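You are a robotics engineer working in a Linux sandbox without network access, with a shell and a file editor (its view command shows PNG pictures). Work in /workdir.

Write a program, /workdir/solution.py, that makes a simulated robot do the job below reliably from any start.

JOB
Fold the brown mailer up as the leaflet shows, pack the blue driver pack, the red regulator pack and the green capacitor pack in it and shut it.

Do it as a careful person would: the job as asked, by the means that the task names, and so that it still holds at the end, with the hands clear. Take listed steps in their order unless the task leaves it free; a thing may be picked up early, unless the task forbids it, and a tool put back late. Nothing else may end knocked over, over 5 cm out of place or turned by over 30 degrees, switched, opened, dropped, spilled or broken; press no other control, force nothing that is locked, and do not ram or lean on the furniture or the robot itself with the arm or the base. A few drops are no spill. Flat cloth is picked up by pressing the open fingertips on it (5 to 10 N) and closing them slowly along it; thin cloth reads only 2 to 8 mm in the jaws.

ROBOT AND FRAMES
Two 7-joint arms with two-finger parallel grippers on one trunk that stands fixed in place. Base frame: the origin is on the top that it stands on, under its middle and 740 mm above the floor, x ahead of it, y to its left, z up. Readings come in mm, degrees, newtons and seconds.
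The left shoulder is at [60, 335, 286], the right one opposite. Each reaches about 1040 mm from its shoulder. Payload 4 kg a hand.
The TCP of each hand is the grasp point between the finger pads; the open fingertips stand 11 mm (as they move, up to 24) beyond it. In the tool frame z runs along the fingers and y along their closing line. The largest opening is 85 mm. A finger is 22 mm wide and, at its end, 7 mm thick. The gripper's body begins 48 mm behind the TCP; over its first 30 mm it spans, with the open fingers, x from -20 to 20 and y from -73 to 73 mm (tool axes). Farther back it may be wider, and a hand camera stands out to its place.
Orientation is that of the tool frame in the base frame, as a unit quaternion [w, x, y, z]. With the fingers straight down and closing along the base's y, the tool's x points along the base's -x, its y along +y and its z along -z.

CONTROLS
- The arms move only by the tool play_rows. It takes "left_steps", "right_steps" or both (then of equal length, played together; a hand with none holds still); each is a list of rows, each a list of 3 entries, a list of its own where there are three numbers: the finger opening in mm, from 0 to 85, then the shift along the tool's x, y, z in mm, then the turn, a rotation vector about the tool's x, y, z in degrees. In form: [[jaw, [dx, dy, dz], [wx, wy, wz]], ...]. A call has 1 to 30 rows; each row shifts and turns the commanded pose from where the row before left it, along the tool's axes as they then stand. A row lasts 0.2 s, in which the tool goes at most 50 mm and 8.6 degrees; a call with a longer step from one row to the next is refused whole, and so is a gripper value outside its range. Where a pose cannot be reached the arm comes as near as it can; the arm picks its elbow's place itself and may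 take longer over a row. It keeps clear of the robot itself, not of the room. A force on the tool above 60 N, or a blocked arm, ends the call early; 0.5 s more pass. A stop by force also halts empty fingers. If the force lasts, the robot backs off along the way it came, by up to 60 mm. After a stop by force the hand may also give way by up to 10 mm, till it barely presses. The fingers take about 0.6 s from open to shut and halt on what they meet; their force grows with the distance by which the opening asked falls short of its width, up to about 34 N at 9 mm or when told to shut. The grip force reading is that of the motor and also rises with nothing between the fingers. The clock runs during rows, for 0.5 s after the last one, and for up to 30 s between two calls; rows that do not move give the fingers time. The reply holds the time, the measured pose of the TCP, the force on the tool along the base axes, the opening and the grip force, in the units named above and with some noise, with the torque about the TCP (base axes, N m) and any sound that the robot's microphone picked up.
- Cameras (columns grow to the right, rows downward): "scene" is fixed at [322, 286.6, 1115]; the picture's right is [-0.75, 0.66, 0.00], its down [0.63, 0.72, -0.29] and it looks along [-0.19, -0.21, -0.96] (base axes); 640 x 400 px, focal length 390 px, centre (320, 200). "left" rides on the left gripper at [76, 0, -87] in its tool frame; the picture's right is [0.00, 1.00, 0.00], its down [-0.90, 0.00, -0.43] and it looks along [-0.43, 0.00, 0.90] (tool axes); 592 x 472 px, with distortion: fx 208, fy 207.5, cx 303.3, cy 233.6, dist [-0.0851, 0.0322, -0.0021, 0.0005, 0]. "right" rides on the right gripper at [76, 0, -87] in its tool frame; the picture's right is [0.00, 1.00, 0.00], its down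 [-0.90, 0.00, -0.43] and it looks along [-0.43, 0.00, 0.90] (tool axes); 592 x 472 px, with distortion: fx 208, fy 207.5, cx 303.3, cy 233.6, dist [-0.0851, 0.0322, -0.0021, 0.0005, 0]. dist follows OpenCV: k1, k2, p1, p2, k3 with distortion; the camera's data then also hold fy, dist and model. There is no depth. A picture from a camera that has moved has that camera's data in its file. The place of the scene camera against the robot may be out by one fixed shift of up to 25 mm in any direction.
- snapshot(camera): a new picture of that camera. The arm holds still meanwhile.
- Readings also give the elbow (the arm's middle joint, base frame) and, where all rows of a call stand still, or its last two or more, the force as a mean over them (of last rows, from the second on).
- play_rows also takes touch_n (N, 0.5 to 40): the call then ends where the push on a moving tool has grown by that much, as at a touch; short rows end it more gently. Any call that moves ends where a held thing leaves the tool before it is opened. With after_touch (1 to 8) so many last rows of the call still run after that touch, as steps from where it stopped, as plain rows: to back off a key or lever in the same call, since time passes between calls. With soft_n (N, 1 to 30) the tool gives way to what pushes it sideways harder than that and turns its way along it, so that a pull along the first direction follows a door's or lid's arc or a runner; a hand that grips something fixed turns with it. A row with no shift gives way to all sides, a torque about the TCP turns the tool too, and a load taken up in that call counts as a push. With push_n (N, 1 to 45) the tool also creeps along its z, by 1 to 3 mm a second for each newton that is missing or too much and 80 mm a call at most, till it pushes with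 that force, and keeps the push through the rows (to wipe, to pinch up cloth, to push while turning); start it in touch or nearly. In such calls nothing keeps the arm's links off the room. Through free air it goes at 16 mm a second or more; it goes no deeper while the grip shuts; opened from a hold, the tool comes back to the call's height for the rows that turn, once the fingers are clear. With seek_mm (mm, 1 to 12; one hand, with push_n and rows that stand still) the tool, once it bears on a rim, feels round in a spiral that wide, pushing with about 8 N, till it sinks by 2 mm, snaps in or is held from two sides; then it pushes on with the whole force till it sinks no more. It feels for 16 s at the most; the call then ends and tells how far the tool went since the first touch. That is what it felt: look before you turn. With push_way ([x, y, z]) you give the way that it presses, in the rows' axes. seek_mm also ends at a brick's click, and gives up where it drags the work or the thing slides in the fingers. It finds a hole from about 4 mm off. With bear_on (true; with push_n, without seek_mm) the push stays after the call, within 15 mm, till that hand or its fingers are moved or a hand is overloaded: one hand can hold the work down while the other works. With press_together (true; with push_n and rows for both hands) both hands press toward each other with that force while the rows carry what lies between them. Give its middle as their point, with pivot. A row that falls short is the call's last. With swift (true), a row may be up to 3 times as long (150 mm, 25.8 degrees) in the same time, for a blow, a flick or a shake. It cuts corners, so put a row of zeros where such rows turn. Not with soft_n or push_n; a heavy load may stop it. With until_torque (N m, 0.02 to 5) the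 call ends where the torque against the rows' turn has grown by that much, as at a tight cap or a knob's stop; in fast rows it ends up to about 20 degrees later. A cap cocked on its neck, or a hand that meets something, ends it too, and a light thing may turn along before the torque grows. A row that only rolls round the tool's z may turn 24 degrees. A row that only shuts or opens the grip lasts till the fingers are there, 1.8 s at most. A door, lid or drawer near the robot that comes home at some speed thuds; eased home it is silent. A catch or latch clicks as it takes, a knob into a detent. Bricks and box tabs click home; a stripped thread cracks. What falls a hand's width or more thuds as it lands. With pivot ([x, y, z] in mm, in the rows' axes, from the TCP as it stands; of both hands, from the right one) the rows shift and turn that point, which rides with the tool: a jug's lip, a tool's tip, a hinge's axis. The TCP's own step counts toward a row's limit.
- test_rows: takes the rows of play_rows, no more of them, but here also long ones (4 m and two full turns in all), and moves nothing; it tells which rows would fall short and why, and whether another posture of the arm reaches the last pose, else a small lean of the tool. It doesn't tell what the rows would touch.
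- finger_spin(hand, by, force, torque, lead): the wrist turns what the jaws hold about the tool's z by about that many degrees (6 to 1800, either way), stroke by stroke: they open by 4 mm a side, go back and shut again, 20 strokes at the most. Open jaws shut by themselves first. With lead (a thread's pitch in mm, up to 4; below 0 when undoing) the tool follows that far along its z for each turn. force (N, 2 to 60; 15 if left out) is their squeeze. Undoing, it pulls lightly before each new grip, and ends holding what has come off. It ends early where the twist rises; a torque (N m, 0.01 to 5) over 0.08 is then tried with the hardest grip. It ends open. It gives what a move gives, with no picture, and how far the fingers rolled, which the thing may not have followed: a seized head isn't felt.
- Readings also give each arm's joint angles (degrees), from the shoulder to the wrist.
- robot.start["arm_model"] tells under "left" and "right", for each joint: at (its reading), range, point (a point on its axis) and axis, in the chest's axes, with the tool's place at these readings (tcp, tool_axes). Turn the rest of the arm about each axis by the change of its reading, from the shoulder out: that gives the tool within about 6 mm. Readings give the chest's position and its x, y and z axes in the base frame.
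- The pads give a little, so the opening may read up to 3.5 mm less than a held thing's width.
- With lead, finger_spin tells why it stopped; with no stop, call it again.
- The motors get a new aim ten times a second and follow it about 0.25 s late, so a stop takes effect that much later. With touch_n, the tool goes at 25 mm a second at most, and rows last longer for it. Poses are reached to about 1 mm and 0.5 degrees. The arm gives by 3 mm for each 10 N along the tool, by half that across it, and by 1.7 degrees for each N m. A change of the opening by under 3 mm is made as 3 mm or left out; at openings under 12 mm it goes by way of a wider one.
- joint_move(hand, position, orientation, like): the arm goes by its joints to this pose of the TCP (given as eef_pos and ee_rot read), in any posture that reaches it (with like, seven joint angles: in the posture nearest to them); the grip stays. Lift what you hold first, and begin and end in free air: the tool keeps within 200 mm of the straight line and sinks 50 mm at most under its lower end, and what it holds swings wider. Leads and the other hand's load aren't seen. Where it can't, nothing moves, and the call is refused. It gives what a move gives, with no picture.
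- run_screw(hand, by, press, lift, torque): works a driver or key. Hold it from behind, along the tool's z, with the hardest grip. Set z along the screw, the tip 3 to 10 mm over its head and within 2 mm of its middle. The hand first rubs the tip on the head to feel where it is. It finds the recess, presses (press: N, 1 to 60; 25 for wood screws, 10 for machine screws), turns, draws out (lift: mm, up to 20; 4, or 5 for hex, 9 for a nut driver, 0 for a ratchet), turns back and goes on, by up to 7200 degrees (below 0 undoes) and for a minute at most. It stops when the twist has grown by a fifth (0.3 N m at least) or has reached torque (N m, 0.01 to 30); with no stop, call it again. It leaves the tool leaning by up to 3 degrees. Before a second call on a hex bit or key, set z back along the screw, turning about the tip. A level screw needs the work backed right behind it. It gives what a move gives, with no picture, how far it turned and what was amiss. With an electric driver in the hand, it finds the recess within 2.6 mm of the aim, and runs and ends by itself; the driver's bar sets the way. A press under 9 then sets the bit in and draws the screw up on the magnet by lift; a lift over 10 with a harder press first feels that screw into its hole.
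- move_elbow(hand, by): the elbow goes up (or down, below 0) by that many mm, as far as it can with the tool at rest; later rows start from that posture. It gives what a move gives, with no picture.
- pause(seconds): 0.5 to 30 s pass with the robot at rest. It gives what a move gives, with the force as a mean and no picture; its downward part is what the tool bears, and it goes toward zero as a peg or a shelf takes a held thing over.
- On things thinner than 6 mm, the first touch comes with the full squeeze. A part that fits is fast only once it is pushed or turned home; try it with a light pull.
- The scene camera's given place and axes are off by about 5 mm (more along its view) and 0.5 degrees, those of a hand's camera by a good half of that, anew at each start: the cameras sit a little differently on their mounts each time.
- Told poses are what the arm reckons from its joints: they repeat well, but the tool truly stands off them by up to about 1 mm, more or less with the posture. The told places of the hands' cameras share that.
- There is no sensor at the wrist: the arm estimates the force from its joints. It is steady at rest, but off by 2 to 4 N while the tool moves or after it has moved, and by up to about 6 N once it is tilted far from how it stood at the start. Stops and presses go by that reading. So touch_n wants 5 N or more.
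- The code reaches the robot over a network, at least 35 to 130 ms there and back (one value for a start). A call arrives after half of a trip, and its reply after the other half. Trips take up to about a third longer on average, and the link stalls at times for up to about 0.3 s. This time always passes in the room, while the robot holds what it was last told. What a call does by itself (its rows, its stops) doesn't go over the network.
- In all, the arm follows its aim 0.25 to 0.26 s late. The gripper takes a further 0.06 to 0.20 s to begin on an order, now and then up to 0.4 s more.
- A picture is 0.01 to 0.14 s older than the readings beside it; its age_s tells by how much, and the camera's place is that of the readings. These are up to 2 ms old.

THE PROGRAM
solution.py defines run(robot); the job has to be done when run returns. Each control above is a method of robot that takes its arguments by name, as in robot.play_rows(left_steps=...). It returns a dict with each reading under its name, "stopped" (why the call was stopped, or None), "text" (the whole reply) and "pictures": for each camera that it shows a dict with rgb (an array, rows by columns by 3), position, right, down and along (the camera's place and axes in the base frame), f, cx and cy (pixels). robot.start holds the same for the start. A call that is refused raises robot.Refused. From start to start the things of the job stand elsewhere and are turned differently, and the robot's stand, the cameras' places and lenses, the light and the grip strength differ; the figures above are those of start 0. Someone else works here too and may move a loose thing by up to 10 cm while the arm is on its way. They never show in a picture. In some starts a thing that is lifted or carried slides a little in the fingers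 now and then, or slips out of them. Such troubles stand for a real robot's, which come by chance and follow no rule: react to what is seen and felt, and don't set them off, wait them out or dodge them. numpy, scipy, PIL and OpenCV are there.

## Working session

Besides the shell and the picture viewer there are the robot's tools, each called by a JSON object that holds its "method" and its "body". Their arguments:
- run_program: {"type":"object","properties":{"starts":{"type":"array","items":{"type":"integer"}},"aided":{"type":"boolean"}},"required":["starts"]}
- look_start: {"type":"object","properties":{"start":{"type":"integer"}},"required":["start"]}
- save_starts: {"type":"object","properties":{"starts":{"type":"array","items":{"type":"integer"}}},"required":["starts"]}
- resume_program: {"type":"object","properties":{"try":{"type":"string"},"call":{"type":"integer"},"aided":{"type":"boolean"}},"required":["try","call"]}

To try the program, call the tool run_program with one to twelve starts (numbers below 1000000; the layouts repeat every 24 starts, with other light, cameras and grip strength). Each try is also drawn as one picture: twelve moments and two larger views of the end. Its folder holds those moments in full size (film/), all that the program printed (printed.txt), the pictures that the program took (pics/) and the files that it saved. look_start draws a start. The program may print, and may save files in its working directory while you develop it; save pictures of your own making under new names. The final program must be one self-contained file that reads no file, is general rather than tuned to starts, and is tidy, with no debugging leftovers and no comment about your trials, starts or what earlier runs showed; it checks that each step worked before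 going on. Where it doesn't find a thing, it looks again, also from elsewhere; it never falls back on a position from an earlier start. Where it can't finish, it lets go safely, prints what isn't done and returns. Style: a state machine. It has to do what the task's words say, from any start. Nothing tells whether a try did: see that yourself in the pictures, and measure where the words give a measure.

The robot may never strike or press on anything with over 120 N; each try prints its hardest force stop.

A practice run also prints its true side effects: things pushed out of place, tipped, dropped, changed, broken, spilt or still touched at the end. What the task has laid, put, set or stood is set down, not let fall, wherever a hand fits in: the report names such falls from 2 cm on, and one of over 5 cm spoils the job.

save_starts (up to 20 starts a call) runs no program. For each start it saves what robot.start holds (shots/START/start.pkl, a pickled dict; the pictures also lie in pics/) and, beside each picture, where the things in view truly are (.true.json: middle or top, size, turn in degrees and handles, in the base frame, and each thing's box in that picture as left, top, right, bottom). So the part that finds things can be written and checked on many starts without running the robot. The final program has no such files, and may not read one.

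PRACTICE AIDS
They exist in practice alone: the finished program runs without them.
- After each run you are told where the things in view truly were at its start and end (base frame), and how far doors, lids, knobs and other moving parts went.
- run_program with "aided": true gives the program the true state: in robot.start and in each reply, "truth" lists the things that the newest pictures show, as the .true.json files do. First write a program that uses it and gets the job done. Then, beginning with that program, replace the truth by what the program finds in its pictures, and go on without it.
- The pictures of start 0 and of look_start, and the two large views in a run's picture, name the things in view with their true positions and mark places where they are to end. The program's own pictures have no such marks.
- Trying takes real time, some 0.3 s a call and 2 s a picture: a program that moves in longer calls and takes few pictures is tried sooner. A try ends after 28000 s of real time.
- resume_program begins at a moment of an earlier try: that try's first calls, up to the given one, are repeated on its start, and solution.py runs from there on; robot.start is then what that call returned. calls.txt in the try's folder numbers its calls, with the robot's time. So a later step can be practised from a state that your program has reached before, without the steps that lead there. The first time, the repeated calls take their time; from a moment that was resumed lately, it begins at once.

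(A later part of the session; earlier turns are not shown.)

{"method": "run_program", "body": {"starts": [168,169,170,172,173,190,176,177], "aided": true}}

```text
start 168: the program ran to its end; ended at 1166 s after 444 calls; force stops 0; side effects: none; picture: runs/056_start168/film.png
truly, at the start (base frame, mm): brown mailer middle [181.0, 98.0, 2.0], turned 71.0 degrees; blue driver pack middle [194.0, -206.0, 11.0], turned -6.0 degrees; brown mailer inside top [177.0, 100.0, 3.0], turned 71.0 degrees; red regulator pack middle [234.0, 477.0, 11.0], turned 129.0 degrees; green capacitor pack middle [15.0, -207.0, 11.0], turned -74.0 degrees; brown mailer front wall middle [268.0, 68.0, 2.0], turned to 0.0 degrees (shut 90.0, open 0.0); brown mailer left front ear middle [227.0, -46.0, 2.0], turned to -0.0 degrees (shut 90.0, open 0.0); brown mailer right front ear middle [307.0, 182.0, 2.0], turned to -0.0 degrees (shut 90.0, open 0.0); brown mailer right inner wall middle [249.0, 292.0, 2.0], turned to 0.0 degrees (shut 90.0, open 0.0); brown mailer right wall top middle [237.0, 258.0, 2.0], turned to 0.0 degrees (shut 90.0, open 0.0); brown mailer right outer wall middle [225.0, 223.0, 2.0], turned to -0.0 degrees (shut 90.0, open 0.0); brown mailer left outer wall middle [137.0, -26.0, 2.0], turned to -0.0 degrees (shut 90.0, open 0.0); brown mailer left wall top middle [125.0, -61.0, 2.0], turned to 0.0 degrees (shut 90.0, open 0.0); brown mailer left inner wall middle [113.0, -95.0, 2.0], turned to 0.0 degrees (shut 90.0, open 0.0); brown mailer right back ear middle [135.0, 243.0, 2.0], turned to 0.0 degrees (shut 90.0, open 0.0)
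truly, at the end (base frame, mm): brown mailer right wall top middle [245.0, -113.0, 69.0], turned to 85.7 degrees (shut 90.0, open 0.0); brown mailer left wall top middle [89.0, -2.0, 69.0], turned to 86.6 degrees (shut 90.0, open 0.0); brown mailer right lid wing middle [239.0, -107.0, 41.0], turned to 89.3 degrees (shut 90.0, open 0.0); brown mailer back wall middle [201.0, -10.0, 35.0], turned to 91.1 degrees (shut 90.0, open 0.0); brown mailer lid middle [167.0, -57.0, 66.0], turned to 91.1 degrees (shut 90.0, open 0.0); brown mailer right outer wall middle [247.0, -114.0, 35.0], turned to 89.6 degrees (shut 90.0, open 0.0); brown mailer right inner wall middle [241.0, -110.0, 36.0], turned to 93.7 degrees (shut 90.0, open 0.0); brown mailer front wall middle [133.0, -106.0, 35.0], turned to 89.2 degrees (shut 90.0, open 0.0); brown mailer tuck flap middle [134.0, -103.0, 34.0], turned to 88.5 degrees (shut 90.0, open 0.0); brown mailer left inner wall middle [92.0, -5.0, 36.0], turned to 92.8 degrees (shut 90.0, open 0.0); brown mailer left outer wall middle [87.0, 0.0, 35.0], turned to 89.6 degrees (shut 90.0, open 0.0)
truly, parts that move: brown mailer front wall turns from 90 (shut) to 0 (open) degrees: 0 at the start, 0 to 151.9 on the way, 89.2 at the end; brown mailer left front ear turns from 90 (shut) to 0 (open) degrees: -0 at the start, -47.3 to 156 on the way, 89.5 at the end; brown mailer right front ear turns from 90 (shut) to 0 (open) degrees: -0 at the start, -47.3 to 156.1 on the way, 89.5 at the end; brown mailer right inner wall turns from 90 (shut) to 0 (open) degrees: 0 at the start, 0 to 98.6 on the way, 93.7 at the end; brown mailer right wall top turns from 90 (shut) to 0 (open) degrees: 0 at the start, 0 to 99.6 on the way, 85.7 at the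 end; brown mailer right outer wall turns from 90 (shut) to 0 (open) degrees: -0 at the start, -0 to 90.4 on the way, 89.6 at the end; brown mailer left outer wall turns from 90 (shut) to 0 (open) degrees: -0 at the start, -0 to 90.4 on the way, 89.6 at the end; brown mailer left wall top turns from 90 (shut) to 0 (open) degrees: 0 at the start, 0 to 99.5 on the way, 86.6 at the end
The mailer is folded, packed and shut.

start 169: the program ran to its end; ended at 497 s after 299 calls; force stops 0; side effects: none; picture: runs/056_start169/film.png
truly, at the start (base frame, mm): brown mailer middle [133.0, -49.0, 2.0], turned -87.0 degrees; blue driver pack middle [270.0, 323.0, 11.0], turned -20.0 degrees; brown mailer inside top [137.0, -49.0, 3.0], turned -87.0 degrees; red regulator pack middle [333.0, -305.0, 11.0], turned -164.0 degrees; green capacitor pack middle [239.0, 219.0, 11.0], turned -104.0 degrees; leaflet middle [475.0, 315.0, 133.0], turned -79.0 degrees; brown mailer tuck flap middle [404.0, -36.0, 2.0], turned to -0.0 degrees (shut 90.0, open 0.0); brown mailer right lid wing middle [322.0, -152.0, 2.0], turned to 0.0 degrees (shut 90.0, open 0.0); brown mailer lid middle [317.0, -40.0, 2.0], turned to -0.0 degrees (shut 90.0, open 0.0); brown mailer right back ear middle [230.0, -166.0, 2.0], turned to 0.0 degrees (shut 90.0, open 0.0); brown mailer back wall middle [226.0, -44.0, 2.0], turned to -0.0 degrees (shut 90.0, open 0.0); brown mailer left lid wing middle [311.0, 72.0, 2.0], turned to 0.0 degrees (shut 90.0, open 0.0); brown mailer left back ear middle [218.0, 77.0, 2.0], turned to 0.0 degrees (shut 90.0, open 0.0)
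truly, at the end (base frame, mm): brown mailer middle [133.0, -49.0, 2.0], turned -87.0 degrees; blue driver pack middle [178.0, 481.0, 11.0], turned 1.0 degrees; brown mailer inside top [137.0, -49.0, 3.0], turned -87.0 degrees; red regulator pack middle [305.0, -322.0, 38.0], turned 1.0 degrees; green capacitor pack middle [239.0, 219.0, 11.0], turned -104.0 degrees; leaflet middle [475.0, 315.0, 133.0], turned -79.0 degrees
truly, parts that move: brown mailer tuck flap turns from 90 (shut) to 0 (open) degrees: -0 at the start, -0 to -0 on the way, -0 at the end; brown mailer right lid wing turns from 90 (shut) to 0 (open) degrees: 0 at the start, 0 to 0 on the way, 0 at the end; brown mailer lid turns from 90 (shut) to 0 (open) degrees: -0 at the start, -0 to -0 on the way, -0 at the end; brown mailer right back ear turns from 90 (shut) to 0 (open) degrees: 0 at the start, 0 to 0 on the way, 0 at the end; brown mailer back wall turns from 90 (shut) to 0 (open) degrees: -0 at the start, -0 to -0 on the way, -0 at the end; brown mailer left lid wing turns from 90 (shut) to 0 (open) degrees: 0 at the start, 0 to 0 on the way, 0 at the end; brown mailer left back ear turns from 90 (shut) to 0 (open) degrees: 0 at the start, 0 to 0 on the way, 0 at the end; brown mailer left inner wall turns from 90 (shut) to 0 (open) degrees: 0 at the start, 0 to 0 on the way, 0 at the end
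Trouble with the front wall: the fingers do not have the red pack
Trouble with the front wall: the red pack is not to be seen
Trouble with the front wall: the red pack is not to be seen
Trouble with the front wall: the red pack is not to be seen
Trouble with the front wall: the red pack is not to be seen
Trouble with the front wall: the red pack is not to be seen
Trouble with the front wall: the red pack is not to be seen

start 170: the program ran to its end; ended at 1463 s after 567 calls; force stops 0; side effects: none; picture: runs/056_start170/film.png
truly, at the start (base frame, mm): brown mailer middle [151.0, -6.0, 2.0], turned -104.0 degrees; blue driver pack middle [55.0, 206.0, 11.0], turned 1.0 degrees; brown mailer inside top [155.0, -7.0, 3.0], turned -104.0 degrees; red regulator pack middle [180.0, -416.0, 11.0], turned 180.0 degrees; green capacitor pack middle [214.0, 363.0, 11.0], turned 48.0 degrees; leaflet middle [428.0, 330.0, 133.0], turned -85.0 degrees; brown mailer tuck flap middle [414.0, -73.0, 2.0], turned to -0.0 degrees (shut 90.0, open 0.0); brown mailer lid middle [329.0, -51.0, 2.0], turned to -0.0 degrees (shut 90.0, open 0.0); brown mailer right lid wing middle [302.0, -160.0, 2.0], turned to 0.0 degrees (shut 90.0, open 0.0); brown mailer left lid wing middle [357.0, 57.0, 2.0], turned to 0.0 degrees (shut 90.0, open 0.0); brown mailer back wall middle [241.0, -29.0, 2.0], turned to -0.0 degrees (shut 90.0, open 0.0); brown mailer right back ear middle [210.0, -146.0, 2.0], turned to 0.0 degrees (shut 90.0, open 0.0); brown mailer left back ear middle [270.0, 89.0, 2.0], turned to 0.0 degrees (shut 90.0, open 0.0); brown mailer left inner wall middle [202.0, 193.0, 2.0], turned to 0.0 degrees (shut 90.0, open 0.0); brown mailer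 left wall top middle [193.0, 157.0, 2.0], turned to 0.0 degrees (shut 90.0, open 0.0)
truly, at the end (base frame, mm): brown mailer left wall top middle [487.0, -329.0, 69.0], turned to 86.4 degrees (shut 90.0, open 0.0); brown mailer lid middle [414.0, -269.0, 66.0], turned to 91.1 degrees (shut 90.0, open 0.0); brown mailer front wall middle [452.0, -223.0, 35.0], turned to 89.3 degrees (shut 90.0, open 0.0); brown mailer tuck flap middle [450.0, -225.0, 34.0], turned to 88.5 degrees (shut 90.0, open 0.0); brown mailer back wall middle [376.0, -314.0, 35.0], turned to 91.1 degrees (shut 90.0, open 0.0); brown mailer right wall top middle [340.0, -208.0, 69.0], turned to 81.7 degrees (shut 90.0, open 0.0); brown mailer left lid wing middle [480.0, -325.0, 41.0], turned to 89.2 degrees (shut 90.0, open 0.0); brown mailer left inner wall middle [484.0, -327.0, 36.0], turned to 92.9 degrees (shut 90.0, open 0.0); brown mailer left outer wall middle [490.0, -332.0, 35.0], turned to 89.6 degrees (shut 90.0, open 0.0); brown mailer right lid wing middle [346.0, -214.0, 41.0], turned to 90.3 degrees (shut 90.0, open 0.0); brown mailer right inner wall middle [343.0, -210.0, 37.0], turned to 97.6 degrees (shut 90.0, open 0.0); brown mailer right outer wall middle [338.0, -206.0, 35.0], turned to 89.6 degrees (shut 90.0, open 0.0); card divider middle [246.0, -600.0, 48.0], turned -90.0 degrees; card divider middle [202.0, -600.0, 48.0], turned -90.0 degrees; card divider middle [158.0, -600.0, 48.0], turned -90.0 degrees
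truly, parts that move: brown mailer tuck flap turns from 90 (shut) to 0 (open) degrees: -0 at the start, -0 to 119.8 on the way, 88.5 at the end; brown mailer lid turns from 90 (shut) to 0 (open) degrees: -0 at the start, -37.4 to 91.2 on the way, 91.1 at the end; brown mailer right lid wing turns from 90 (shut) to 0 (open) degrees: 0 at the start, 0 to 155 on the way, 90.3 at the end; brown mailer left lid wing turns from 90 (shut) to 0 (open) degrees: 0 at the start, 0 to 153 on the way, 89.2 at the end; brown mailer back wall turns from 90 (shut) to 0 (open) degrees: -0 at the start, -0.1 to 131.5 on the way, 91.1 at the end; brown mailer right back ear turns from 90 (shut) to 0 (open) degrees: 0 at the start, 0 to 152.4 on the way, 89.5 at the end; brown mailer left back ear turns from 90 (shut) to 0 (open) degrees: 0 at the start, 0 to 148.1 on the way, 89.5 at the end; brown mailer left inner wall turns from 90 (shut) to 0 (open) degrees: 0 at the start, 0 to 98.8 on the way, 92.9 at the end
The mailer is folded, packed and shut.

start 172: the program ran to its end; ended at 1067 s after 413 calls; force stops 0; side effects: none; picture: runs/056_start172/film.png
truly, at the start (base frame, mm): brown mailer middle [197.0, 367.0, 2.0], turned -100.0 degrees; blue driver pack middle [46.0, 730.0, 11.0], turned -81.0 degrees; brown mailer inside top [200.0, 366.0, 3.0], turned -100.0 degrees; red regulator pack middle [228.0, 41.0, 11.0], turned 120.0 degrees; green capacitor pack middle [306.0, 679.0, 11.0], turned 46.0 degrees; leaflet middle [482.0, -429.0, 133.0], turned -90.0 degrees; leaflet middle [512.0, 729.0, 133.0], turned -93.0 degrees; brown mailer left lid wing middle [397.0, 445.0, 2.0], turned to 0.0 degrees (shut 90.0, open 0.0); brown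 mailer left back ear middle [308.0, 470.0, 2.0], turned to 0.0 degrees (shut 90.0, open 0.0); brown mailer left inner wall middle [232.0, 569.0, 2.0], turned to 0.0 degrees (shut 90.0, open 0.0); brown mailer left wall top middle [226.0, 533.0, 2.0], turned to 0.0 degrees (shut 90.0, open 0.0); card divider middle [246.0, -200.0, 48.0], turned -90.0 degrees; brown mailer tuck flap middle [463.0, 319.0, 2.0], turned to -0.0 degrees (shut 90.0, open 0.0); brown mailer left outer wall middle [220.0, 497.0, 2.0], turned to -0.0 degrees (shut 90.0, open 0.0); brown mailer lid middle [377.0, 335.0, 2.0], turned to -0.0 degrees (shut 90.0, open 0.0); brown mailer back wall middle [288.0, 351.0, 2.0], turned to -0.0 degrees (shut 90.0, open 0.0)
truly, at the end (base frame, mm): brown mailer lid middle [419.0, 247.0, 66.0], turned to 91.3 degrees (shut 90.0, open 0.0); brown mailer left wall top middle [502.0, 294.0, 69.0], turned to 82.4 degrees (shut 90.0, open 0.0); brown mailer back wall middle [447.0, 196.0, 35.0], turned to 90.9 degrees (shut 90.0, open 0.0); brown mailer front wall middle [390.0, 299.0, 35.0], turned to 89.4 degrees (shut 90.0, open 0.0); brown mailer right wall top middle [336.0, 200.0, 69.0], turned to 85.3 degrees (shut 90.0, open 0.0); brown mailer left lid wing middle [495.0, 289.0, 41.0], turned to 89.7 degrees (shut 90.0, open 0.0); brown mailer left inner wall middle [498.0, 292.0, 36.0], turned to 96.9 degrees (shut 90.0, open 0.0); brown mailer left outer wall middle [505.0, 295.0, 35.0], turned to 89.6 degrees (shut 90.0, open 0.0); brown mailer right lid wing middle [343.0, 203.0, 41.0], turned to 89.2 degrees (shut 90.0, open 0.0); brown mailer right inner wall middle [339.0, 202.0, 36.0], turned to 94.0 degrees (shut 90.0, open 0.0); brown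 mailer right outer wall middle [333.0, 199.0, 35.0], turned to 89.6 degrees (shut 90.0, open 0.0)
truly, parts that move: brown mailer left lid wing turns from 90 (shut) to 0 (open) degrees: 0 at the start, 0 to 152.6 on the way, 89.7 at the end; brown mailer left back ear turns from 90 (shut) to 0 (open) degrees: 0 at the start, 0 to 149.1 on the way, 89.5 at the end; brown mailer left inner wall turns from 90 (shut) to 0 (open) degrees: 0 at the start, 0 to 101.5 on the way, 96.9 at the end; brown mailer left wall top turns from 90 (shut) to 0 (open) degrees: 0 at the start, 0 to 99.5 on the way, 82.4 at the end; brown mailer tuck flap turns from 90 (shut) to 0 (open) degrees: -0 at the start, -0 to 124.2 on the way, 88.3 at the end; brown mailer left outer wall turns from 90 (shut) to 0 (open) degrees: -0 at the start, -0 to 90.3 on the way, 89.6 at the end; brown mailer lid turns from 90 (shut) to 0 (open) degrees: -0 at the start, -34 to 91.4 on the way, 91.3 at the end; brown mailer back wall turns from 90 (shut) to 0 (open) degrees: -0 at the start, -0 to 128.5 on the way, 90.9 at the end
The mailer is folded, packed and shut.

start 173: the program ran to its end; ended at 919 s after 367 calls; force stops 0; side effects: none; picture: runs/056_start173/film.png
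truly, at the start (base frame, mm): brown mailer middle [340.0, -168.0, 2.0], turned 80.0 degrees; blue driver pack middle [115.0, -560.0, 11.0], turned 48.0 degrees; brown mailer inside top [336.0, -167.0, 3.0], turned 80.0 degrees; red regulator pack middle [173.0, 149.0, 11.0], turned -174.0 degrees; green capacitor pack middle [278.0, -595.0, 11.0], turned -70.0 degrees; brown mailer right front ear middle [451.0, -64.0, 2.0], turned to -0.0 degrees (shut 90.0, open 0.0); brown mailer front wall middle [431.0, -184.0, 2.0], turned to 0.0 degrees (shut 90.0, open 0.0); brown mailer right wall top middle [369.0, -1.0, 2.0], turned to 0.0 degrees (shut 90.0, open 0.0); brown mailer right outer wall middle [363.0, -38.0, 2.0], turned to -0.0 degrees (shut 90.0, open 0.0); brown mailer right inner wall middle [375.0, 34.0, 2.0], turned to 0.0 degrees (shut 90.0, open 0.0); brown mailer left inner wall middle [304.0, -370.0, 2.0], turned to 0.0 degrees (shut 90.0, open 0.0); brown mailer left front ear middle [408.0, -303.0, 2.0], turned to -0.0 degrees (shut 90.0, open 0.0); brown mailer left wall top middle [310.0, -334.0, 2.0], turned to 0.0 degrees (shut 90.0, open 0.0); brown mailer right back ear middle [271.0, -32.0, 2.0], turned to 0.0 degrees (shut 90.0, open 0.0); brown mailer left outer wall middle [317.0, -298.0, 2.0], turned to -0.0 degrees (shut 90.0, open 0.0); brown mailer back wall middle [248.0, -152.0, 2.0], turned to -0.0 degrees (shut 90.0, open 0.0)
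truly, at the end (base frame, mm): brown mailer left wall top middle [457.0, 38.0, 69.0], turned to 86.9 degrees (shut 90.0, open 0.0); brown mailer right wall top middle [267.0, 25.0, 69.0], turned to 88.5 degrees (shut 90.0, open 0.0); brown mailer lid middle [362.0, 31.0, 66.0], turned to 91.3 degrees (shut 90.0, open 0.0); brown mailer back wall middle [366.0, -27.0, 35.0], turned to 90.9 degrees (shut 90.0, open 0.0); brown mailer left lid wing middle [449.0, 36.0, 41.0], turned to 89.6 degrees (shut 90.0, open 0.0); brown mailer front wall middle [358.0, 90.0, 35.0], turned to 89.4 degrees (shut 90.0, open 0.0); brown mailer left inner wall middle [453.0, 38.0, 36.0], turned to 92.5 degrees (shut 90.0, open 0.0); brown mailer left outer wall middle [460.0, 38.0, 35.0], turned to 89.6 degrees (shut 90.0, open 0.0); brown mailer right inner wall middle [271.0, 25.0, 36.0], turned to 90.9 degrees (shut 90.0, open 0.0); brown mailer right outer wall middle [264.0, 25.0, 35.0], turned to 89.6 degrees (shut 90.0, open 0.0); card divider middle [286.0, 400.0, 48.0], turned 90.0 degrees; card divider middle [242.0, 400.0, 48.0], turned 90.0 degrees; card divider middle [198.0, 400.0, 48.0], turned 90.0 degrees
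truly, parts that move: brown mailer right front ear turns from 90 (shut) to 0 (open) degrees: -0 at the start, -48.6 to 154.4 on the way, 89.5 at the end; brown mailer front wall turns from 90 (shut) to 0 (open) degrees: 0 at the start, 0 to 152.2 on the way, 89.4 at the end; brown mailer right wall top turns from 90 (shut) to 0 (open) degrees: 0 at the start, 0 to 99 on the way, 88.5 at the end; brown mailer right outer wall turns from 90 (shut) to 0 (open) degrees: -0 at the start, -0.2 to 90.4 on the way, 89.6 at the end; brown mailer right inner wall turns from 90 (shut) to 0 (open) degrees: 0 at the start, 0 to 98.6 on the way, 90.9 at the end; brown mailer left inner wall turns from 90 (shut) to 0 (open) degrees: 0 at the start, 0 to 99.1 on the way, 92.5 at the end; brown mailer left front ear turns from 90 (shut) to 0 (open) degrees: -0 at the start, -48.6 to 158.2 on the way, 89.5 at the end; brown mailer left wall top turns from 90 (shut) to 0 (open) degrees: 0 at the start, 0 to 99.6 on the way, 86.9 at the end
The mailer is folded, packed and shut.

start 190: the program ran to its end; ended at 1102 s after 439 calls; force stops 0; side effects: none; picture: runs/056_start190/film.png
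truly, at the start (base frame, mm): brown mailer middle [196.0, -93.0, 2.0], turned 76.0 degrees; blue driver pack middle [212.0, -385.0, 11.0], turned -114.0 degrees; brown mailer inside top [192.0, -92.0, 3.0], turned 76.0 degrees; red regulator pack middle [70.0, 150.0, 11.0], turned -1.0 degrees; green capacitor pack middle [14.0, -456.0, 11.0], turned -120.0 degrees; brown mailer right front ear middle [315.0, 1.0, 2.0], turned to -0.0 degrees (shut 90.0, open 0.0); brown mailer front wall middle [285.0, -116.0, 2.0], turned to 0.0 degrees (shut 90.0, open 0.0); brown mailer right outer wall middle [229.0, 34.0, 2.0], turned to -0.0 degrees (shut 90.0, open 0.0); brown mailer right wall top middle [238.0, 70.0, 2.0], turned to 0.0 degrees (shut 90.0, open 0.0); brown mailer right inner wall middle [247.0, 105.0, 2.0], turned to 0.0 degrees (shut 90.0, open 0.0)
truly, at the end (base frame, mm): brown mailer right wall top middle [233.0, -119.0, 69.0], turned to 89.5 degrees (shut 90.0, open 0.0); brown mailer right lid wing middle [227.0, -114.0, 41.0], turned to 89.9 degrees (shut 90.0, open 0.0); brown mailer left wall top middle [79.0, -8.0, 69.0], turned to 83.6 degrees (shut 90.0, open 0.0); brown mailer back wall middle [190.0, -16.0, 35.0], turned to 91.1 degrees (shut 90.0, open 0.0); brown mailer right outer wall middle [236.0, -121.0, 35.0], turned to 89.6 degrees (shut 90.0, open 0.0); brown mailer right inner wall middle [230.0, -117.0, 36.0], turned to 89.9 degrees (shut 90.0, open 0.0); brown mailer lid middle [156.0, -63.0, 66.0], turned to 91.1 degrees (shut 90.0, open 0.0); brown mailer front wall middle [121.0, -112.0, 35.0], turned to 89.3 degrees (shut 90.0, open 0.0); brown mailer tuck flap middle [123.0, -109.0, 34.0], turned to 88.5 degrees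 (shut 90.0, open 0.0); brown mailer left inner wall middle [82.0, -10.0, 36.0], turned to 95.8 degrees (shut 90.0, open 0.0); brown mailer left outer wall middle [76.0, -6.0, 35.0], turned to 89.6 degrees (shut 90.0, open 0.0)
truly, parts that move: brown mailer right front ear turns from 90 (shut) to 0 (open) degrees: -0 at the start, -59 to 156.3 on the way, 89.5 at the end; brown mailer front wall turns from 90 (shut) to 0 (open) degrees: 0 at the start, 0 to 155.2 on the way, 89.3 at the end; brown mailer right outer wall turns from 90 (shut) to 0 (open) degrees: -0 at the start, -0 to 90.3 on the way, 89.6 at the end; brown mailer right wall top turns from 90 (shut) to 0 (open) degrees: 0 at the start, 0 to 99.7 on the way, 89.5 at the end; brown mailer right inner wall turns from 90 (shut) to 0 (open) degrees: 0 at the start, 0 to 98.2 on the way, 89.9 at the end; brown mailer left inner wall turns from 90 (shut) to 0 (open) degrees: 0 at the start, 0 to 98.4 on the way, 95.8 at the end; brown mailer left wall top turns from 90 (shut) to 0 (open) degrees: 0 at the start, 0 to 99.5 on the way, 83.6 at the end; brown mailer left outer wall turns from 90 (shut) to 0 (open) degrees: -0 at the start, -0 to 90.3 on the way, 89.6 at the end
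Trouble with finding the things: the blue pack is not to be seen
The mailer is folded, packed and shut.

start 176: the program ran to its end; ended at 957 s after 391 calls; force stops 0; side effects: none; picture: runs/056_start176/film.png
truly, at the start (base frame, mm): brown mailer middle [237.0, 100.0, 2.0], turned 80.0 degrees; blue driver pack middle [40.0, -153.0, 11.0], turned -53.0 degrees; brown mailer inside top [233.0, 100.0, 3.0], turned 80.0 degrees; red regulator pack middle [184.0, 428.0, 11.0], turned 153.0 degrees; green capacitor pack middle [287.0, -204.0, 11.0], turned -93.0 degrees; brown mailer left front ear middle [306.0, -35.0, 2.0], turned to -0.0 degrees (shut 90.0, open 0.0); brown mailer front wall middle [328.0, 84.0, 2.0], turned to 0.0 degrees (shut 90.0, open 0.0); brown mailer left outer wall middle [215.0, -30.0, 2.0], turned to -0.0 degrees (shut 90.0, open 0.0); brown mailer left wall top middle [208.0, -67.0, 2.0], turned to 0.0 degrees (shut 90.0, open 0.0); brown mailer left inner wall middle [202.0, -102.0, 2.0], turned to 0.0 degrees (shut 90.0, open 0.0); brown mailer right front ear middle [348.0, 203.0, 2.0], turned to -0.0 degrees (shut 90.0, open 0.0); brown mailer right inner wall middle [273.0, 302.0, 2.0], turned to 0.0 degrees (shut 90.0, open 0.0); brown mailer right wall top middle [266.0, 266.0, 2.0], turned to 0.0 degrees (shut 90.0, open 0.0); brown mailer right outer wall middle [260.0, 230.0, 2.0], turned to -0.0 degrees (shut 90.0, open 0.0); brown mailer left back ear middle [127.0, -4.0, 2.0], turned to 0.0 degrees (shut 90.0, open 0.0); brown mailer back wall middle [146.0, 116.0, 2.0], turned to -0.0 degrees (shut 90.0, open 0.0)
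truly, at the end (base frame, mm): brown mailer left wall top middle [320.0, -156.0, 69.0], turned to 85.0 degrees (shut 90.0, open 0.0); brown mailer right wall top middle [288.0, 32.0, 68.0], turned to 92.6 degrees (shut 90.0, open 0.0); brown mailer left lid wing middle [317.0, -148.0, 42.0], turned to 90.3 degrees (shut 90.0, open 0.0); brown mailer lid middle [303.0, -62.0, 67.0], turned to 91.2 degrees (shut 90.0, open 0.0); brown mailer right lid wing middle [288.0, 24.0, 42.0], turned to 89.2 degrees (shut 90.0, open 0.0); brown mailer left outer wall middle [320.0, -159.0, 35.0], turned to 89.6 degrees (shut 90.0, open 0.0); brown mailer left inner wall middle [319.0, -152.0, 36.0], turned to 94.4 degrees (shut 90.0, open 0.0); brown mailer right outer wall middle [287.0, 35.0, 35.0], turned to 89.6 degrees (shut 90.0, open 0.0); brown mailer right inner wall middle [288.0, 28.0, 35.0], turned to 86.8 degrees (shut 90.0, open 0.0); brown mailer back wall middle [246.0, -72.0, 35.0], turned to 90.8 degrees (shut 90.0, open 0.0); brown mailer tuck flap middle [359.0, -53.0, 35.0], turned to 88.4 degrees (shut 90.0, open 0.0); brown mailer front wall middle [362.0, -52.0, 35.0], turned to 89.2 degrees (shut 90.0, open 0.0)
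truly, parts that move: brown mailer left front ear turns from 90 (shut) to 0 (open) degrees: -0 at the start, -44.4 to 154.5 on the way, 89.5 at the end; brown mailer front wall turns from 90 (shut) to 0 (open) degrees: 0 at the start, 0 to 151.1 on the way, 89.2 at the end; brown mailer left outer wall turns from 90 (shut) to 0 (open) degrees: -0 at the start, -0 to 90.3 on the way, 89.6 at the end; brown mailer left wall top turns from 90 (shut) to 0 (open) degrees: 0 at the start, 0 to 99.3 on the way, 85 at the end; brown mailer left inner wall turns from 90 (shut) to 0 (open) degrees: 0 at the start, 0 to 98.6 on the way, 94.4 at the end; brown mailer right front ear turns from 90 (shut) to 0 (open) degrees: -0 at the start, -44.4 to 154.4 on the way, 89.5 at the end; brown mailer right inner wall turns from 90 (shut) to 0 (open) degrees: 0 at the start, 0 to 97.4 on the way, 86.8 at the end; brown mailer right wall top turns from 90 (shut) to 0 (open) degrees: 0 at the start, 0 to 99.6 on the way, 92.6 at the end
The mailer is folded, packed and shut.

start 177: the program ran to its end; ended at 892 s after 355 calls; force stops 0; side effects: none; picture: runs/056_start177/film.png
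truly, at the start (base frame, mm): brown mailer middle [163.0, -75.0, 2.0], turned 55.0 degrees; blue driver pack middle [269.0, -309.0, 11.0], turned -85.0 degrees; brown mailer inside top [160.0, -72.0, 3.0], turned 55.0 degrees; red regulator pack middle [214.0, 319.0, 11.0], turned -162.0 degrees; green capacitor pack middle [188.0, -354.0, 11.0], turned -173.0 degrees; brown mailer right front ear middle [308.0, -29.0, 2.0], turned to -0.0 degrees (shut 90.0, open 0.0); brown mailer right outer wall middle [240.0, 33.0, 2.0], turned to -0.0 degrees (shut 90.0, open 0.0); brown mailer right wall top middle [261.0, 63.0, 2.0], turned to 0.0 degrees (shut 90.0, open 0.0); brown mailer front wall middle [238.0, -128.0, 2.0], turned to 0.0 degrees (shut 90.0, open 0.0); brown mailer right inner wall middle [282.0, 93.0, 2.0], turned to 0.0 degrees (shut 90.0, open 0.0); brown mailer right back ear middle [159.0, 77.0, 2.0], turned to 0.0 degrees (shut 90.0, open 0.0); brown mailer left front ear middle [167.0, -226.0, 2.0], turned to -0.0 degrees (shut 90.0, open 0.0); brown mailer back wall middle [88.0, -21.0, 2.0], turned to -0.0 degrees (shut 90.0, open 0.0); brown mailer left outer wall middle [86.0, -182.0, 2.0], turned to -0.0 degrees (shut 90.0, open 0.0); brown mailer right lid wing middle [78.0, 123.0, 2.0], turned to 0.0 degrees (shut 90.0, open 0.0); brown mailer left wall top middle [65.0, -212.0, 2.0], turned to 0.0 degrees (shut 90.0, open 0.0)
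truly, at the end (base frame, mm): brown mailer left wall top middle [369.0, -59.0, 69.0], turned to 86.4 degrees (shut 90.0, open 0.0); brown mailer right wall top middle [372.0, 131.0, 69.0], turned to 87.0 degrees (shut 90.0, open 0.0); brown mailer lid middle [370.0, 36.0, 66.0], turned to 91.1 degrees (shut 90.0, open 0.0); brown mailer left lid wing middle [368.0, -51.0, 41.0], turned to 89.1 degrees (shut 90.0, open 0.0); brown mailer right lid wing middle [371.0, 123.0, 41.0], turned to 90.6 degrees (shut 90.0, open 0.0); brown mailer left inner wall middle [369.0, -55.0, 36.0], turned to 93.0 degrees (shut 90.0, open 0.0); brown mailer left outer wall middle [369.0, -62.0, 35.0], turned to 89.6 degrees (shut 90.0, open 0.0); brown mailer right inner wall middle [372.0, 128.0, 36.0], turned to 92.4 degrees (shut 90.0, open 0.0); brown mailer right outer wall middle [372.0, 135.0, 35.0], turned to 89.6 degrees (shut 90.0, open 0.0); brown mailer back wall middle [312.0, 37.0, 35.0], turned to 91.1 degrees (shut 90.0, open 0.0); brown mailer tuck flap middle [427.0, 35.0, 34.0], turned to 88.5 degrees (shut 90.0, open 0.0); brown mailer front wall middle [430.0, 35.0, 35.0], turned to 89.2 degrees (shut 90.0, open 0.0)
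truly, parts that move: brown mailer right front ear turns from 90 (shut) to 0 (open) degrees: -0 at the start, -56.1 to 154.7 on the way, 89.5 at the end; brown mailer right outer wall turns from 90 (shut) to 0 (open) degrees: -0 at the start, -0.1 to 90.3 on the way, 89.6 at the end; brown mailer right wall top turns from 90 (shut) to 0 (open) degrees: 0 at the start, 0 to 99.6 on the way, 87 at the end; brown mailer front wall turns from 90 (shut) to 0 (open) degrees: 0 at the start, 0 to 154.3 on the way, 89.2 at the end; brown mailer right inner wall turns from 90 (shut) to 0 (open) degrees: 0 at the start, 0 to 99 on the way, 92.4 at the end; brown mailer right back ear turns from 90 (shut) to 0 (open) degrees: 0 at the start, 0 to 148.1 on the way, 89.5 at the end; brown mailer left front ear turns from 90 (shut) to 0 (open) degrees: -0 at the start, -56.1 to 156.6 on the way, 89.5 at the end; brown mailer back wall turns from 90 (shut) to 0 (open) degrees: -0 at the start, -0 to 128.2 on the way, 91.1 at the end
The mailer is folded, packed and shut.
```

```bash
cd /workdir && cat dev/h_job.py
```

```text
# ---------------------------------------------------------------- the robot at the table

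STATIONS = ((340, 400), (290, 110))
SURVEY_HEIGHT, EYE_HEIGHT = 470.0, 440.0
CAMERA_PLACE = vec(76, 0, -87)


class Bench:
    """What the robot believes about the things on the table, and the moves that all steps share."""

    def __init__(self, robot):
        self.hands = Hands(robot)
        self.arms = {hand: Arm(hand, robot.start) for hand in HANDS}
        self.cameras = {hand: Camera() for hand in HANDS}
        self.room = self.place = self.holding = self.fetching = self.just_found = None
        self.angles, self.outcomes = dict.fromkeys(PANELS, 0.0), [{}]
        self.loose, self.packed, self.latched, self.visits = {}, set(), set(), Counter()

    def balls(self, hand, path):
        at, axes = sampled(path)
        slack, joints, elbow, wrist = self.arms[hand].follow(at[None], axes[None])
        return slack[0], joints[0], self.arms[hand].balls(at, axes, elbow[0], wrist[0])

    def present_balls(self, hand):
        pose, arm = self.hands.pose(hand), self.arms[hand]
        return arm.balls(pose.at, pose.axes, np.array(self.hands.reading[hand + "_elbow"]),
                         pose.at - arm.tool * pose.axes[:, 2])

    def rise(self, hand):
        if self.hands.aim[hand].at[2] < CLEAR_HEIGHT - 10:
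            stopped = self.hands.play({hand: way_up(self.hands.aim[hand])})
            if stopped and self.hands.pose(hand).at[2] < 190:
                raise Trouble(stopped)

    def nearest(self, hand, poses):
        """Of these poses, the one within easy reach that the joints get to soonest."""
        at, axes = np.array([[p.at] for p in poses]), np.array([[p.axes] for p in poses])
        slack, joints, _, _ = self.arms[hand].follow(at, axes)
        strain = 20 * np.maximum(EASY_SLACK - slack, 0) + 5 * np.abs(joints[:, 0, 2])
        best = np.argmin(np.abs(joints[:, 0] - self.hands.joints(hand)).max(1) + strain)
        return poses[best], joints[best, 0]

    def stand_aside(self, hand):
        spot = vec(400, 430 * SIDE[hand], CLEAR_HEIGHT + 40)
        self.rise(hand)
        if np.linalg.norm(self.hands.pose(hand).at - spot) > 20:
            poses = [Pose(spot, upright((cos(a), sin(a))), 0) for a in range(0, 360, 30)]
            self.hands.joint_move(hand, *self.nearest(hand, poses))

    def make_way(self, hand, path):
        """Sends the other hand aside if it is idle and near this hand's way."""
        other = OTHER[hand]
        if other not in (self.holding or {}):
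            _, _, balls = self.balls(hand, [self.hands.aim[hand].raised(CLEAR_HEIGHT), *path])
            if (gap(balls, ARM_BALLS, self.present_balls(other), ARM_BALLS).min() < 100
                    or SIDE[other] * (self.hands.pose(other).at[1] - path[0].at[1]) < 100):
                self.stand_aside(other)

    def travel(self, hand, pose, joints):
        """Through the free air over the table; by way of the place aside if the robot finds no direct way."""
        self.rise(hand)
        self.make_way(hand, [pose])
        try:
            self.hands.joint_move(hand, pose, joints)
        except Trouble:
            for idle in set(HANDS) - set(self.holding or {}):
                self.stand_aside(idle)
            self.hands.joint_move(hand, pose, joints)

    def hover(self, hand, path):
        """Takes the hand over the beginning of a path, in the posture that suits all of it. If the robot
        finds none, later plans keep off this path."""
        path = from_above(path)
        poses = [Pose(at, axes, 0) for at, axes in zip(*sampled(path))]
        self.make_way(hand, path)
        self.arms[hand].refused.append(min(poses, key=lambda pose: pose.at[2]))
        for joints in postures(self.balls(hand, path)[1][0]):
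            self.travel(hand, path[0], joints)
            if self.hands.joints_allow(hand, poses):
                self.arms[hand].refused.pop()
                return
        raise Trouble(f"the joints of the {hand} arm do not allow the move")

    # -- looking

    def view(self, hand):
        """A view with the fingers out of the way, unless they have a load."""
        if not self.hands.laden and self.hands.aim[hand].jaw < 85:
            self.hands.go(hand, [self.hands.aim[hand].moved(jaw=85, rows=3)])
        return self.glance(hand)

    def glance(self, hand):
        picture, other = self.hands.look(hand), OTHER[hand]
        arms = {arm: np.column_stack([self.present_balls(arm), ARM_BALLS]) for arm in HANDS}
        return View(picture, self.cameras[hand], np.vstack([
            POST_BALLS, arms[hand][:8], gripper_balls(self.hands.pose(hand), self.hands.laden),
            arms[other], gripper_balls(self.hands.pose(other), False)]))

    def look_around(self, hand, x, y):
        """Four views from one station, with the hand rolled by a quarter turn between them."""
        spot = vec(x, y, SURVEY_HEIGHT)
        out = bearing(*(spot - self.arms[hand].shoulder)[1::-1])
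        poses = [Pose(spot, upright((cos(out + a), sin(out + a))), 85) for a in (-135, -45, 45, 135)]
        first, joints = self.nearest(hand, [poses[0], poses[-1]])
        self.travel(hand, first, joints)
        views = [self.view(hand)]
        for pose in poses[1:] if first is poses[0] else poses[-2::-1]:
            self.hands.go(hand, [pose], swing=23)
            views.append(self.view(hand))
        return views

    def look_everywhere(self, attempt):
        """Views of the whole table, from other stations at each attempt."""
        ahead, aside = ((0, 0), (60, -50), (-40, 30))[attempt % 3]
        for hand in HANDS:
            self.rise(hand)
        return [view for x, y in STATIONS for hand in HANDS
                for view in self.look_around(hand, x + ahead, (y + aside) * SIDE[hand])]

    def outlooks(self, hand, eye, point):
        """The poses within reach that have the hand's camera at `eye`, leaning toward the point."""
        out = (eye - point) * (1, 1, 0) + 0.1 * EX
        tilt = lean(out, min(bearing(np.linalg.norm(out), EYE_HEIGHT), 24))
        poses = [Pose(eye - axes @ CAMERA_PLACE, axes, 85)
                 for axes in (tilt @ upright((cos(a), sin(a))) for a in range(0, 360, 30))]
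        return [pose for pose in poses if pose.at[0] > 165
                and Reach(self.arms[hand], self.room, [pose, pose], Sites([0, 0, 0])).slack[0] >= LEAST_SLACK]

    def look_at(self, point, ahead):
        """Views of a point from so far ahead of it, one by each hand that can get to its own side of it;
        failing that, one by the nearer hand from wherever it can."""
        x, y = np.clip(point[0] + ahead, 200, 470), np.clip(point[1], self.room.ends[0] + 150, self.room.ends[1] - 150)
        goals = {hand: [pose for pose in self.outlooks(hand, vec(x, y + 150 * SIDE[hand], EYE_HEIGHT), point)
                        if SIDE[hand] * (pose.at[1] - y) > 105] for hand in HANDS}
        if not any(goals.values()):
            hand = "left" if y > 0 else "right"
            goals = {hand: self.outlooks(hand, vec(320, np.clip(y, -500, 500), EYE_HEIGHT), point)}
        goals = {hand: self.nearest(hand, poses) for hand, poses in goals.items() if poses}
        for hand in sorted(goals, key=lambda hand: SIDE[hand] * (self.hands.pose(hand).at[1] - y)):
            self.travel(hand, *goals[hand])
        return [self.view(hand) for hand in goals] or self.look_everywhere(0)

    def figure(self, angles=()):
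        return Figure(MAILER, self.place, {**self.angles, **dict(angles)})

    def expect(self, hope, *others):
        """Notes the creases that the coming step should bend, and how else it might end."""
        self.outcomes = [hope, {name: self.angles[name] for name in hope}, *others]

    def mailer_in(self, views, reach):
        """The mailer as these views show it, sought within `reach` of where it was; None if they do not."""
        figure = unfolded(self.figure(), views, self.outcomes)
        if not figure.borne_out(views, 0.8):
            found = [located(self.figure(outcome), views, spots(self.place.origin, reach, 15), range(0, 360, 6))
                     for outcome in self.outcomes]
            place = max(found, key=lambda trial: trial.score(views)).place
            moved = unfolded(Figure(MAILER, place, self.angles), views, self.outcomes)
            figure = max(figure, moved, key=lambda trial: trial.score(views))
        return figure if figure.borne_out(views, 0.72) else None

    def inspect(self):
        """Finds the mailer and the angles of its creases; whatever is not as hoped gets a second look."""
        views = self.look_at(self.place.origin, 40)
        figure = self.mailer_in(views, 150)
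        if figure is None or any(abs(figure.angles[name] - angle) > 12 for name, angle in self.outcomes[0].items()):
            views += self.look_at((figure or self).place.origin, 180 if self.place.x < 340 else -140)
            figure = self.mailer_in(views, 150)
        if figure is None:
            views = self.look_everywhere(self.visits["recover"])
            figure = self.mailer_in(views, 600)
        if figure is None:
            raise Trouble("the mailer is not to be seen")
        self.place, self.angles, self.outcomes = figure.place, squared(figure.angles), [{}]
        for name in self.loose:
            self.see_pack(name, views, 130, 0.75)
        return views

    def confirm(self, hand):
        """Looks whether the mailer still lies where the step was planned for, and takes up small shifts."""
        views = [self.view(hand)]
        figure = fitted(self.figure(), views, dict.fromkeys(loose_creases(self.angles), 2.0), place_doubt=4.0)
        share, count = figure.support(views)
        if count > 30:
            if share < 0.55 or not figure.place.near(self.place, 15, 6):
                raise Trouble("the mailer is not where it was")
            self.place = figure.place

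    def see_pack(self, name, views, reach, share=0.6):
        """Seeks a loose pack where it was and then within `reach` of there, and says whether it was found."""
        known = self.loose.get(name, Place(250, 0, 0))
        figure = fitted(pack_figure(name, known), views, {}, reaches=(4, 3, 2), place_doubt=2.0)
        if name not in self.loose or not figure.borne_out(views, 0.8):
            figure = located(figure, views, spots(known.origin, reach, 10), range(0, 180, 12))
            if not (figure.borne_out(views, share) and figure.colourful(views)):
                return False
        self.loose[name] = Place(figure.place.x, figure.place.y, known.yaw + wrap(2 * (figure.place.yaw - known.yaw)) / 2)
        return True

    def see_packed(self, name, views):
        """Counts a pack as packed if enough of its colour shows inside the mailer, and says whether it does."""
        length, width, height = PACKS[name]
        inside = self.place.to_base(list(product(range(-80, 81, 4), range(-48, 49, 4), [BERTHS[name][3] + height])))
        colour = "pale green" if name == "green" else name
        if 16 * np.nansum(seen_as(colour, views, inside), 1).max() > 0.2 * length * width:
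            del self.loose[name]
            self.packed.add(name)
        return name in self.packed

    def find_pack(self, name):
        """Looks for a pack that got away: where it was last, in the mailer, and then all over the table."""
        if not (self.see_pack(name, self.look_at(self.loose[name].origin, 60), 200)
                or self.latched and self.see_packed(name, self.look_at(self.place.origin, 130))
                or self.see_pack(name, self.look_everywhere(self.visits["recover"]), 1500)):
            raise Trouble(f"the {name} pack is not to be seen")
        self.just_found = name

    # -- holding the mailer

    def follow(self, hand, path, step=15.0, swing=8.0):
        """Plays a path that is given in the mailer's frame; the way to its beginning is through free air."""
        path = self.place.poses(path)
        self.approach(hand, path[0])
        self.hands.go(hand, path, step, swing)

    def approach(self, hand, pose):
        aim = self.hands.aim[hand]
        if np.linalg.norm(pose.at - aim.at) > 60:
            self.hands.go(hand, [pose.raised(min(200, aim.at[2])), pose])

    def withdraw(self, hand, jaw, distance=75):
        """Opens the fingers, draws them back and rises; straight up if the way back is barred."""
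        opened = self.hands.aim[hand].moved(jaw=jaw, rows=4 if jaw else 1)
        away = [opened.back(distance), *way_up(opened.back(distance))]
        self.make_way(hand, away)
        if self.hands.play({hand: [opened, *away]}):
            self.rise(hand)

    def let_go(self):
        for hand, path in (self.holding or {}).items():
            if self.hands.aim[hand].at[2] < CLEAR_HEIGHT - 10:
                self.withdraw(hand, path[0].jaw)
        self.holding = None

    def back_off(self):
        """Takes both hands out of the work, the one that holds the mailer last."""
        if self.hands.laden:
            self.put_back()
        for hand in HANDS:
            aim = self.hands.aim[hand]
            if hand not in (self.holding or {}) and aim.at[2] < CLEAR_HEIGHT - 10:
                jaw = aim.jaw if self.hands.width(hand) < aim.jaw + 1 else min(self.hands.width(hand) + 25, 85)
                self.withdraw(hand, jaw, 0 if self.fetching else 75)
        self.let_go()

    def take_hold(self, grip):
        """Holds the mailer as `grip` says (a path for each hand in it), unless that is so already."""
        if same_grip(grip, self.holding):
            return
        self.let_go()
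        for hand, path in grip.items():
            self.hover(hand, self.place.poses(path))
            self.confirm(hand)
            self.holding = {**(self.holding or {}), hand: path}
            self.follow(hand, path, 12)
            if path[-1].jaw < path[0].jaw and not 1.0 < self.hands.width(hand) < 9.0:
                raise Trouble("the fingers did not get the card")
        self.holding = grip

    def check_bearing(self, hand):
        if self.hands.force(hand)[2] < 10:
            raise Trouble("the holding hand does not bear on the mailer")

    def drag(self, grip, places):
        self.take_hold(grip)
        slides = {hand: [place.poses([path[-1].moved()])[0] for place in places] for hand, path in grip.items()}
        hand, path = next(iter(grip.items()))
        self.make_way(hand, slides[hand])
        stopped = self.hands.play(slides)
        pose = self.hands.pose(hand)
        spin = pose.axes @ path[-1].axes.T
        yaw = np.degrees(np.arctan2(spin[1, 0], spin[0, 0]))
        self.place = Place(*(pose.at - turn(EZ, yaw) @ path[-1].at)[:2], yaw) if stopped else places[-1]
        if stopped:
            raise Trouble(stopped)

    def plan(self, ways, shapes=({},)):
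        planner = Planner(self.arms, self.room, self.place, self.angles, self.loose)
        return planner.plan(ways, shapes, planner.grips(self.packed))

    def prepare(self, ways, shapes=({},)):
        """Clears the way, slides the mailer to where the step can be done, takes hold of it, and brings
        the working hand over it. Returns the way chosen and that hand."""
        for _ in range(5):
            plan = self.plan(ways, shapes)
            if plan is None:
                for arm in self.arms.values():
                    arm.refused.clear()
                raise Trouble("no place was found where the arms can do this")
            if not plan.blocking:
                break
            self.set_aside(plan.blocking[0], [place.origin for _, places in plan.drags for place in places])
        else:
            raise Trouble("packs keep lying in the way")
        for grip, places in plan.drags:
            self.drag(grip, places)
        if plan.way.holds:
            self.take_hold({OTHER[plan.worker]: plan.way.holds[0]})
            self.expect(plan.way.held)
            self.angles.update(plan.way.held)
            self.hover(plan.worker, self.place.poses(plan.way.work))
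            self.confirm(plan.worker)
        else:
            self.let_go()
        return plan.way, plan.worker

    # -- packs

    def able(self, hand, path, sites):
        return Reach(self.arms[hand], self.room, from_above(path), sites).slack

    def takes(self, choices):
        """Those of the grasps that a hand can reach."""
        place = self.loose[choices[0].name]
        reaches = [(grasp, hand, Reach(self.arms[hand], self.room, from_above(grasp.take), Sites([place.x, place.y, place.yaw])))
                   for grasp in choices for hand in HANDS]
        return [Take(grasp, hand, reach) for grasp, hand, reach in reaches if reach.slack[0] >= LEAST_SLACK]

    def unhindered(self, takes):
        """Those of the takes that keep clear of the mailer, which is slid away first if there are none."""
        for _ in range(2):
            card = self.place.to_base(mailer_points(self.angles))
            clear = [take for take in takes if card[:, 2].max() < 9 or take.room_left(card[card[:, 2] > 8]) > 8]
            if clear or not takes:
                return clear
            plan = self.plan([Way([[Pose(vec(0, 0, CLEAR_HEIGHT), upright(EX), 0)]], take=take) for take in takes[:6]])
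            for grip, places in plan.drags if plan else []:
                self.drag(grip, places)
            self.let_go()
        return []

    def check_load(self):
        hand, grasp = self.fetching
        if abs(self.hands.width(hand) + 1.5 - grasp.width) > 6.5:
            raise Trouble(f"the fingers do not have the {grasp.name} pack")

    def pick(self, hand, grasp):
        name, self.fetching = grasp.name, (hand, grasp)
        planned = self.loose[name]
        self.hover(hand, planned.poses(grasp.take))
        self.approach(hand, planned.poses([grasp.take[0].moved((0, 0, 40))])[0])
        seen, self.just_found = self.see_pack(name, [self.view(hand)], 130) or name == self.just_found, None
        if not (seen and self.loose[name].near(planned, 25, 20)):
            raise Trouble(f"the {name} pack is not where it was")
        self.hands.go(hand, self.loose[name].poses(grasp.take), 25)
        if abs(self.hands.width(hand) - PACKS[name][2]) < 4:
            self.topple(hand)
        self.check_load()
        self.hands.laden = True

    def topple(self, hand):
        """Tips over a pack that stands on edge between the fingers, toward the middle of the work place."""
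        aim = self.hands.aim[hand]
        high = tip_at(vec(*(aim.at + 22 * aim.axes[:, 2])[:2], 29), aim.axes, 85, toward=(-EZ,), rows=3)
        across = unit(aim.axes[:, 1] * (1, 1, 0)) * np.sign(aim.axes[:, 1] @ (300 * EX - aim.at))
        self.hands.go(hand, [aim.moved(jaw=85, rows=4), high, high.moved(62 * across, rows=8)])

    def carry_path(self, hand, start, goal):
        """A low way over the table that keeps the hand and its load off the mailer and the robot."""
        card = self.place.to_base(mailer_points(self.angles))
        spin = Rotation.from_matrix(goal.axes @ start.axes.T).as_rotvec(degrees=True)[2]
        middle = (start.at + goal.at) / 2
        vias = [middle, *self.place.to_base([(-150, -60, 0), (150, -60, 0)]), *[middle + shift * EX for shift in (80, 160)]]
        best = (np.inf, None)
        for rise, via, swing in product((0, 50), vias, (spin, spin - 360 * np.sign(spin))):
            corners = np.array([start.at, vec(*via[:2], middle[2]), goal.at]) + rise * EZ
            lengths = np.cumsum([0, *np.linalg.norm(np.diff(corners, axis=0), axis=1)]) + np.arange(3)
            path = [Pose([np.interp(share * lengths[-1], lengths, c) for c in corners.T], turn(EZ, share * swing) @ start.axes, 0)
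                    for share in np.linspace(0, 1, int(lengths[-1] / 40 + abs(swing) / 20) + 2)]
            slack, joints, balls = self.balls(hand, [start, *path, goal])
            load = np.array([p.at + 20 * p.axes[:, 2] for p in path])
            free = min(gap(balls, ARM_BALLS, card, 0).min(), post_gap(balls[:, 8:], ARM_BALLS[8:], hand).min(), post_gap(load, 55).min(),
                       self.room.clutter_gap(balls, ARM_BALLS).min(), self.room.clutter_gap(load, 55).min())
            low = load[np.abs(self.place.from_base(load)[:, :2]).max(1) > 40]
            free = min(free, gap(low, vec(52), card[card[:, 2] > 80], 0) if len(low) and (card[:, 2] > 80).any() else 99)
            overhang = np.maximum(30 - self.room.inside(load), 0).max()
            cost = lengths[-1] + abs(swing) + 3 * rise + 10 * overhang
            if slack >= LEAST_SLACK / 2 and free > 3 and joints[:, 1].min() > 8 and cost < best[0]:
                best = (cost, [*path, goal])
        return best[1]

    def carry(self, hand, path):
        """Lifts the pack in the hand and takes it over the beginning of `path`."""
        start = self.hands.aim[hand].raised(path[0].at[2])
        self.hands.go(hand, [start], 30)
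        route = self.carry_path(hand, start, path[0])
        if route:
            self.make_way(hand, route + path[1:2])
        if route and self.hands.joints_allow(hand, route + path[1:2]):
            self.hands.go(hand, route, 30)
        else:
            self.hover(hand, path)
            self.approach(hand, path[0])

    def set_down(self, hand, path, highest=14.0):
        """Lowers the pack until it touches, which may be so much above the expected height, and lets go."""
        over, down, opened, away = path
        self.hands.go(hand, [over])
        stopped = self.hands.play({hand: [down.moved((0, 0, -2))]}, 5, touch_n=8)
        if self.hands.width(hand) < 8 or stopped and self.hands.pose(hand).at[2] - down.at[2] > highest:
            raise Trouble("the pack did not get down to its place")
        self.hands.laden = False
        self.hands.go(hand, [self.hands.aim[hand].moved(jaw=max(opened.jaw, self.hands.width(hand) + 8), rows=5), away], 25)
        self.rise(hand)

    def put_back(self):
        """Returns the pack to where it was taken from; one that is gone is sought under the hand."""
        hand, grasp = self.fetching
        if self.hands.width(hand) > 8:
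            path = grasp.put(self.loose[grasp.name], 0)
            self.carry(hand, path)
            self.set_down(hand, path, np.inf)
        else:
            self.hands.laden = False
            self.loose[grasp.name] = Place(*self.hands.pose(hand).at[:2], 0)

    def set_aside(self, name, busy=()):
        """Moves a loose pack to a spot away from the work, from which a hand can take it nearly upright."""
        self.let_go()
        place = self.loose[name]
        takes = next(filter(None, (self.unhindered(self.takes(kind)) for kind in grasp_kinds(name))), [])
        rows = np.array(list(product(range(0, 500, 30), range(-600, 601, 30), range(0, 360, 30))), float)
        spots = np.column_stack([rows[:, :2], np.full(len(rows), 11)])
        card = self.place.to_base(mailer_points(self.angles))
        free = np.min([self.room.inside(spots) + 10, self.room.clutter_gap(spots) - 20, post_gap(spots) - 10,
                       np.linalg.norm(spots[:, None, :2] - card[:, :2], axis=2).min(1) - 20,
                       *[pack_gap(other, at, spots) - 40 for other, at in self.loose.items() if other != name]], 0)
        busy = np.array([vec(250, 0, 0), self.place.origin, *busy])
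        away = np.minimum(np.linalg.norm(spots[:, None] - busy, axis=2).min(1), 470)
        cost = 0.15 * np.linalg.norm(spots - place.origin, axis=1) + 0.1 * np.abs(wrap(rows[:, 2] - place.yaw)) - away
        keep = np.flatnonzero(free > 60)
        keep = keep[np.argsort(cost[keep])[:1500]]
        sites, best = Sites(rows[keep]), (np.inf,)
        again = np.max([self.able(hand, [g.shut], sites) for g in grasps(name, (0, 20, -20)) for hand in HANDS], 0)
        for take in takes:
            slack = np.minimum(self.able(take.hand, [take.grasp.shut], sites), again)
            total = np.where(slack >= LEAST_SLACK + 2, cost[keep] + take.cost / 3, np.inf)
            if total.min() < best[0]:
                best = (total.min(), take.hand, take.grasp, Place(*sites.rows[total.argmin()]))
        if best[0] == np.inf:
            raise Trouble(f"the {name} pack cannot be moved")
        _, hand, grasp, spot = best
        path = grasp.put(spot, 0)
        self.pick(hand, grasp)
        self.carry(hand, path)
        self.set_down(hand, path)
        self.loose[name], self.fetching = spot, None
```

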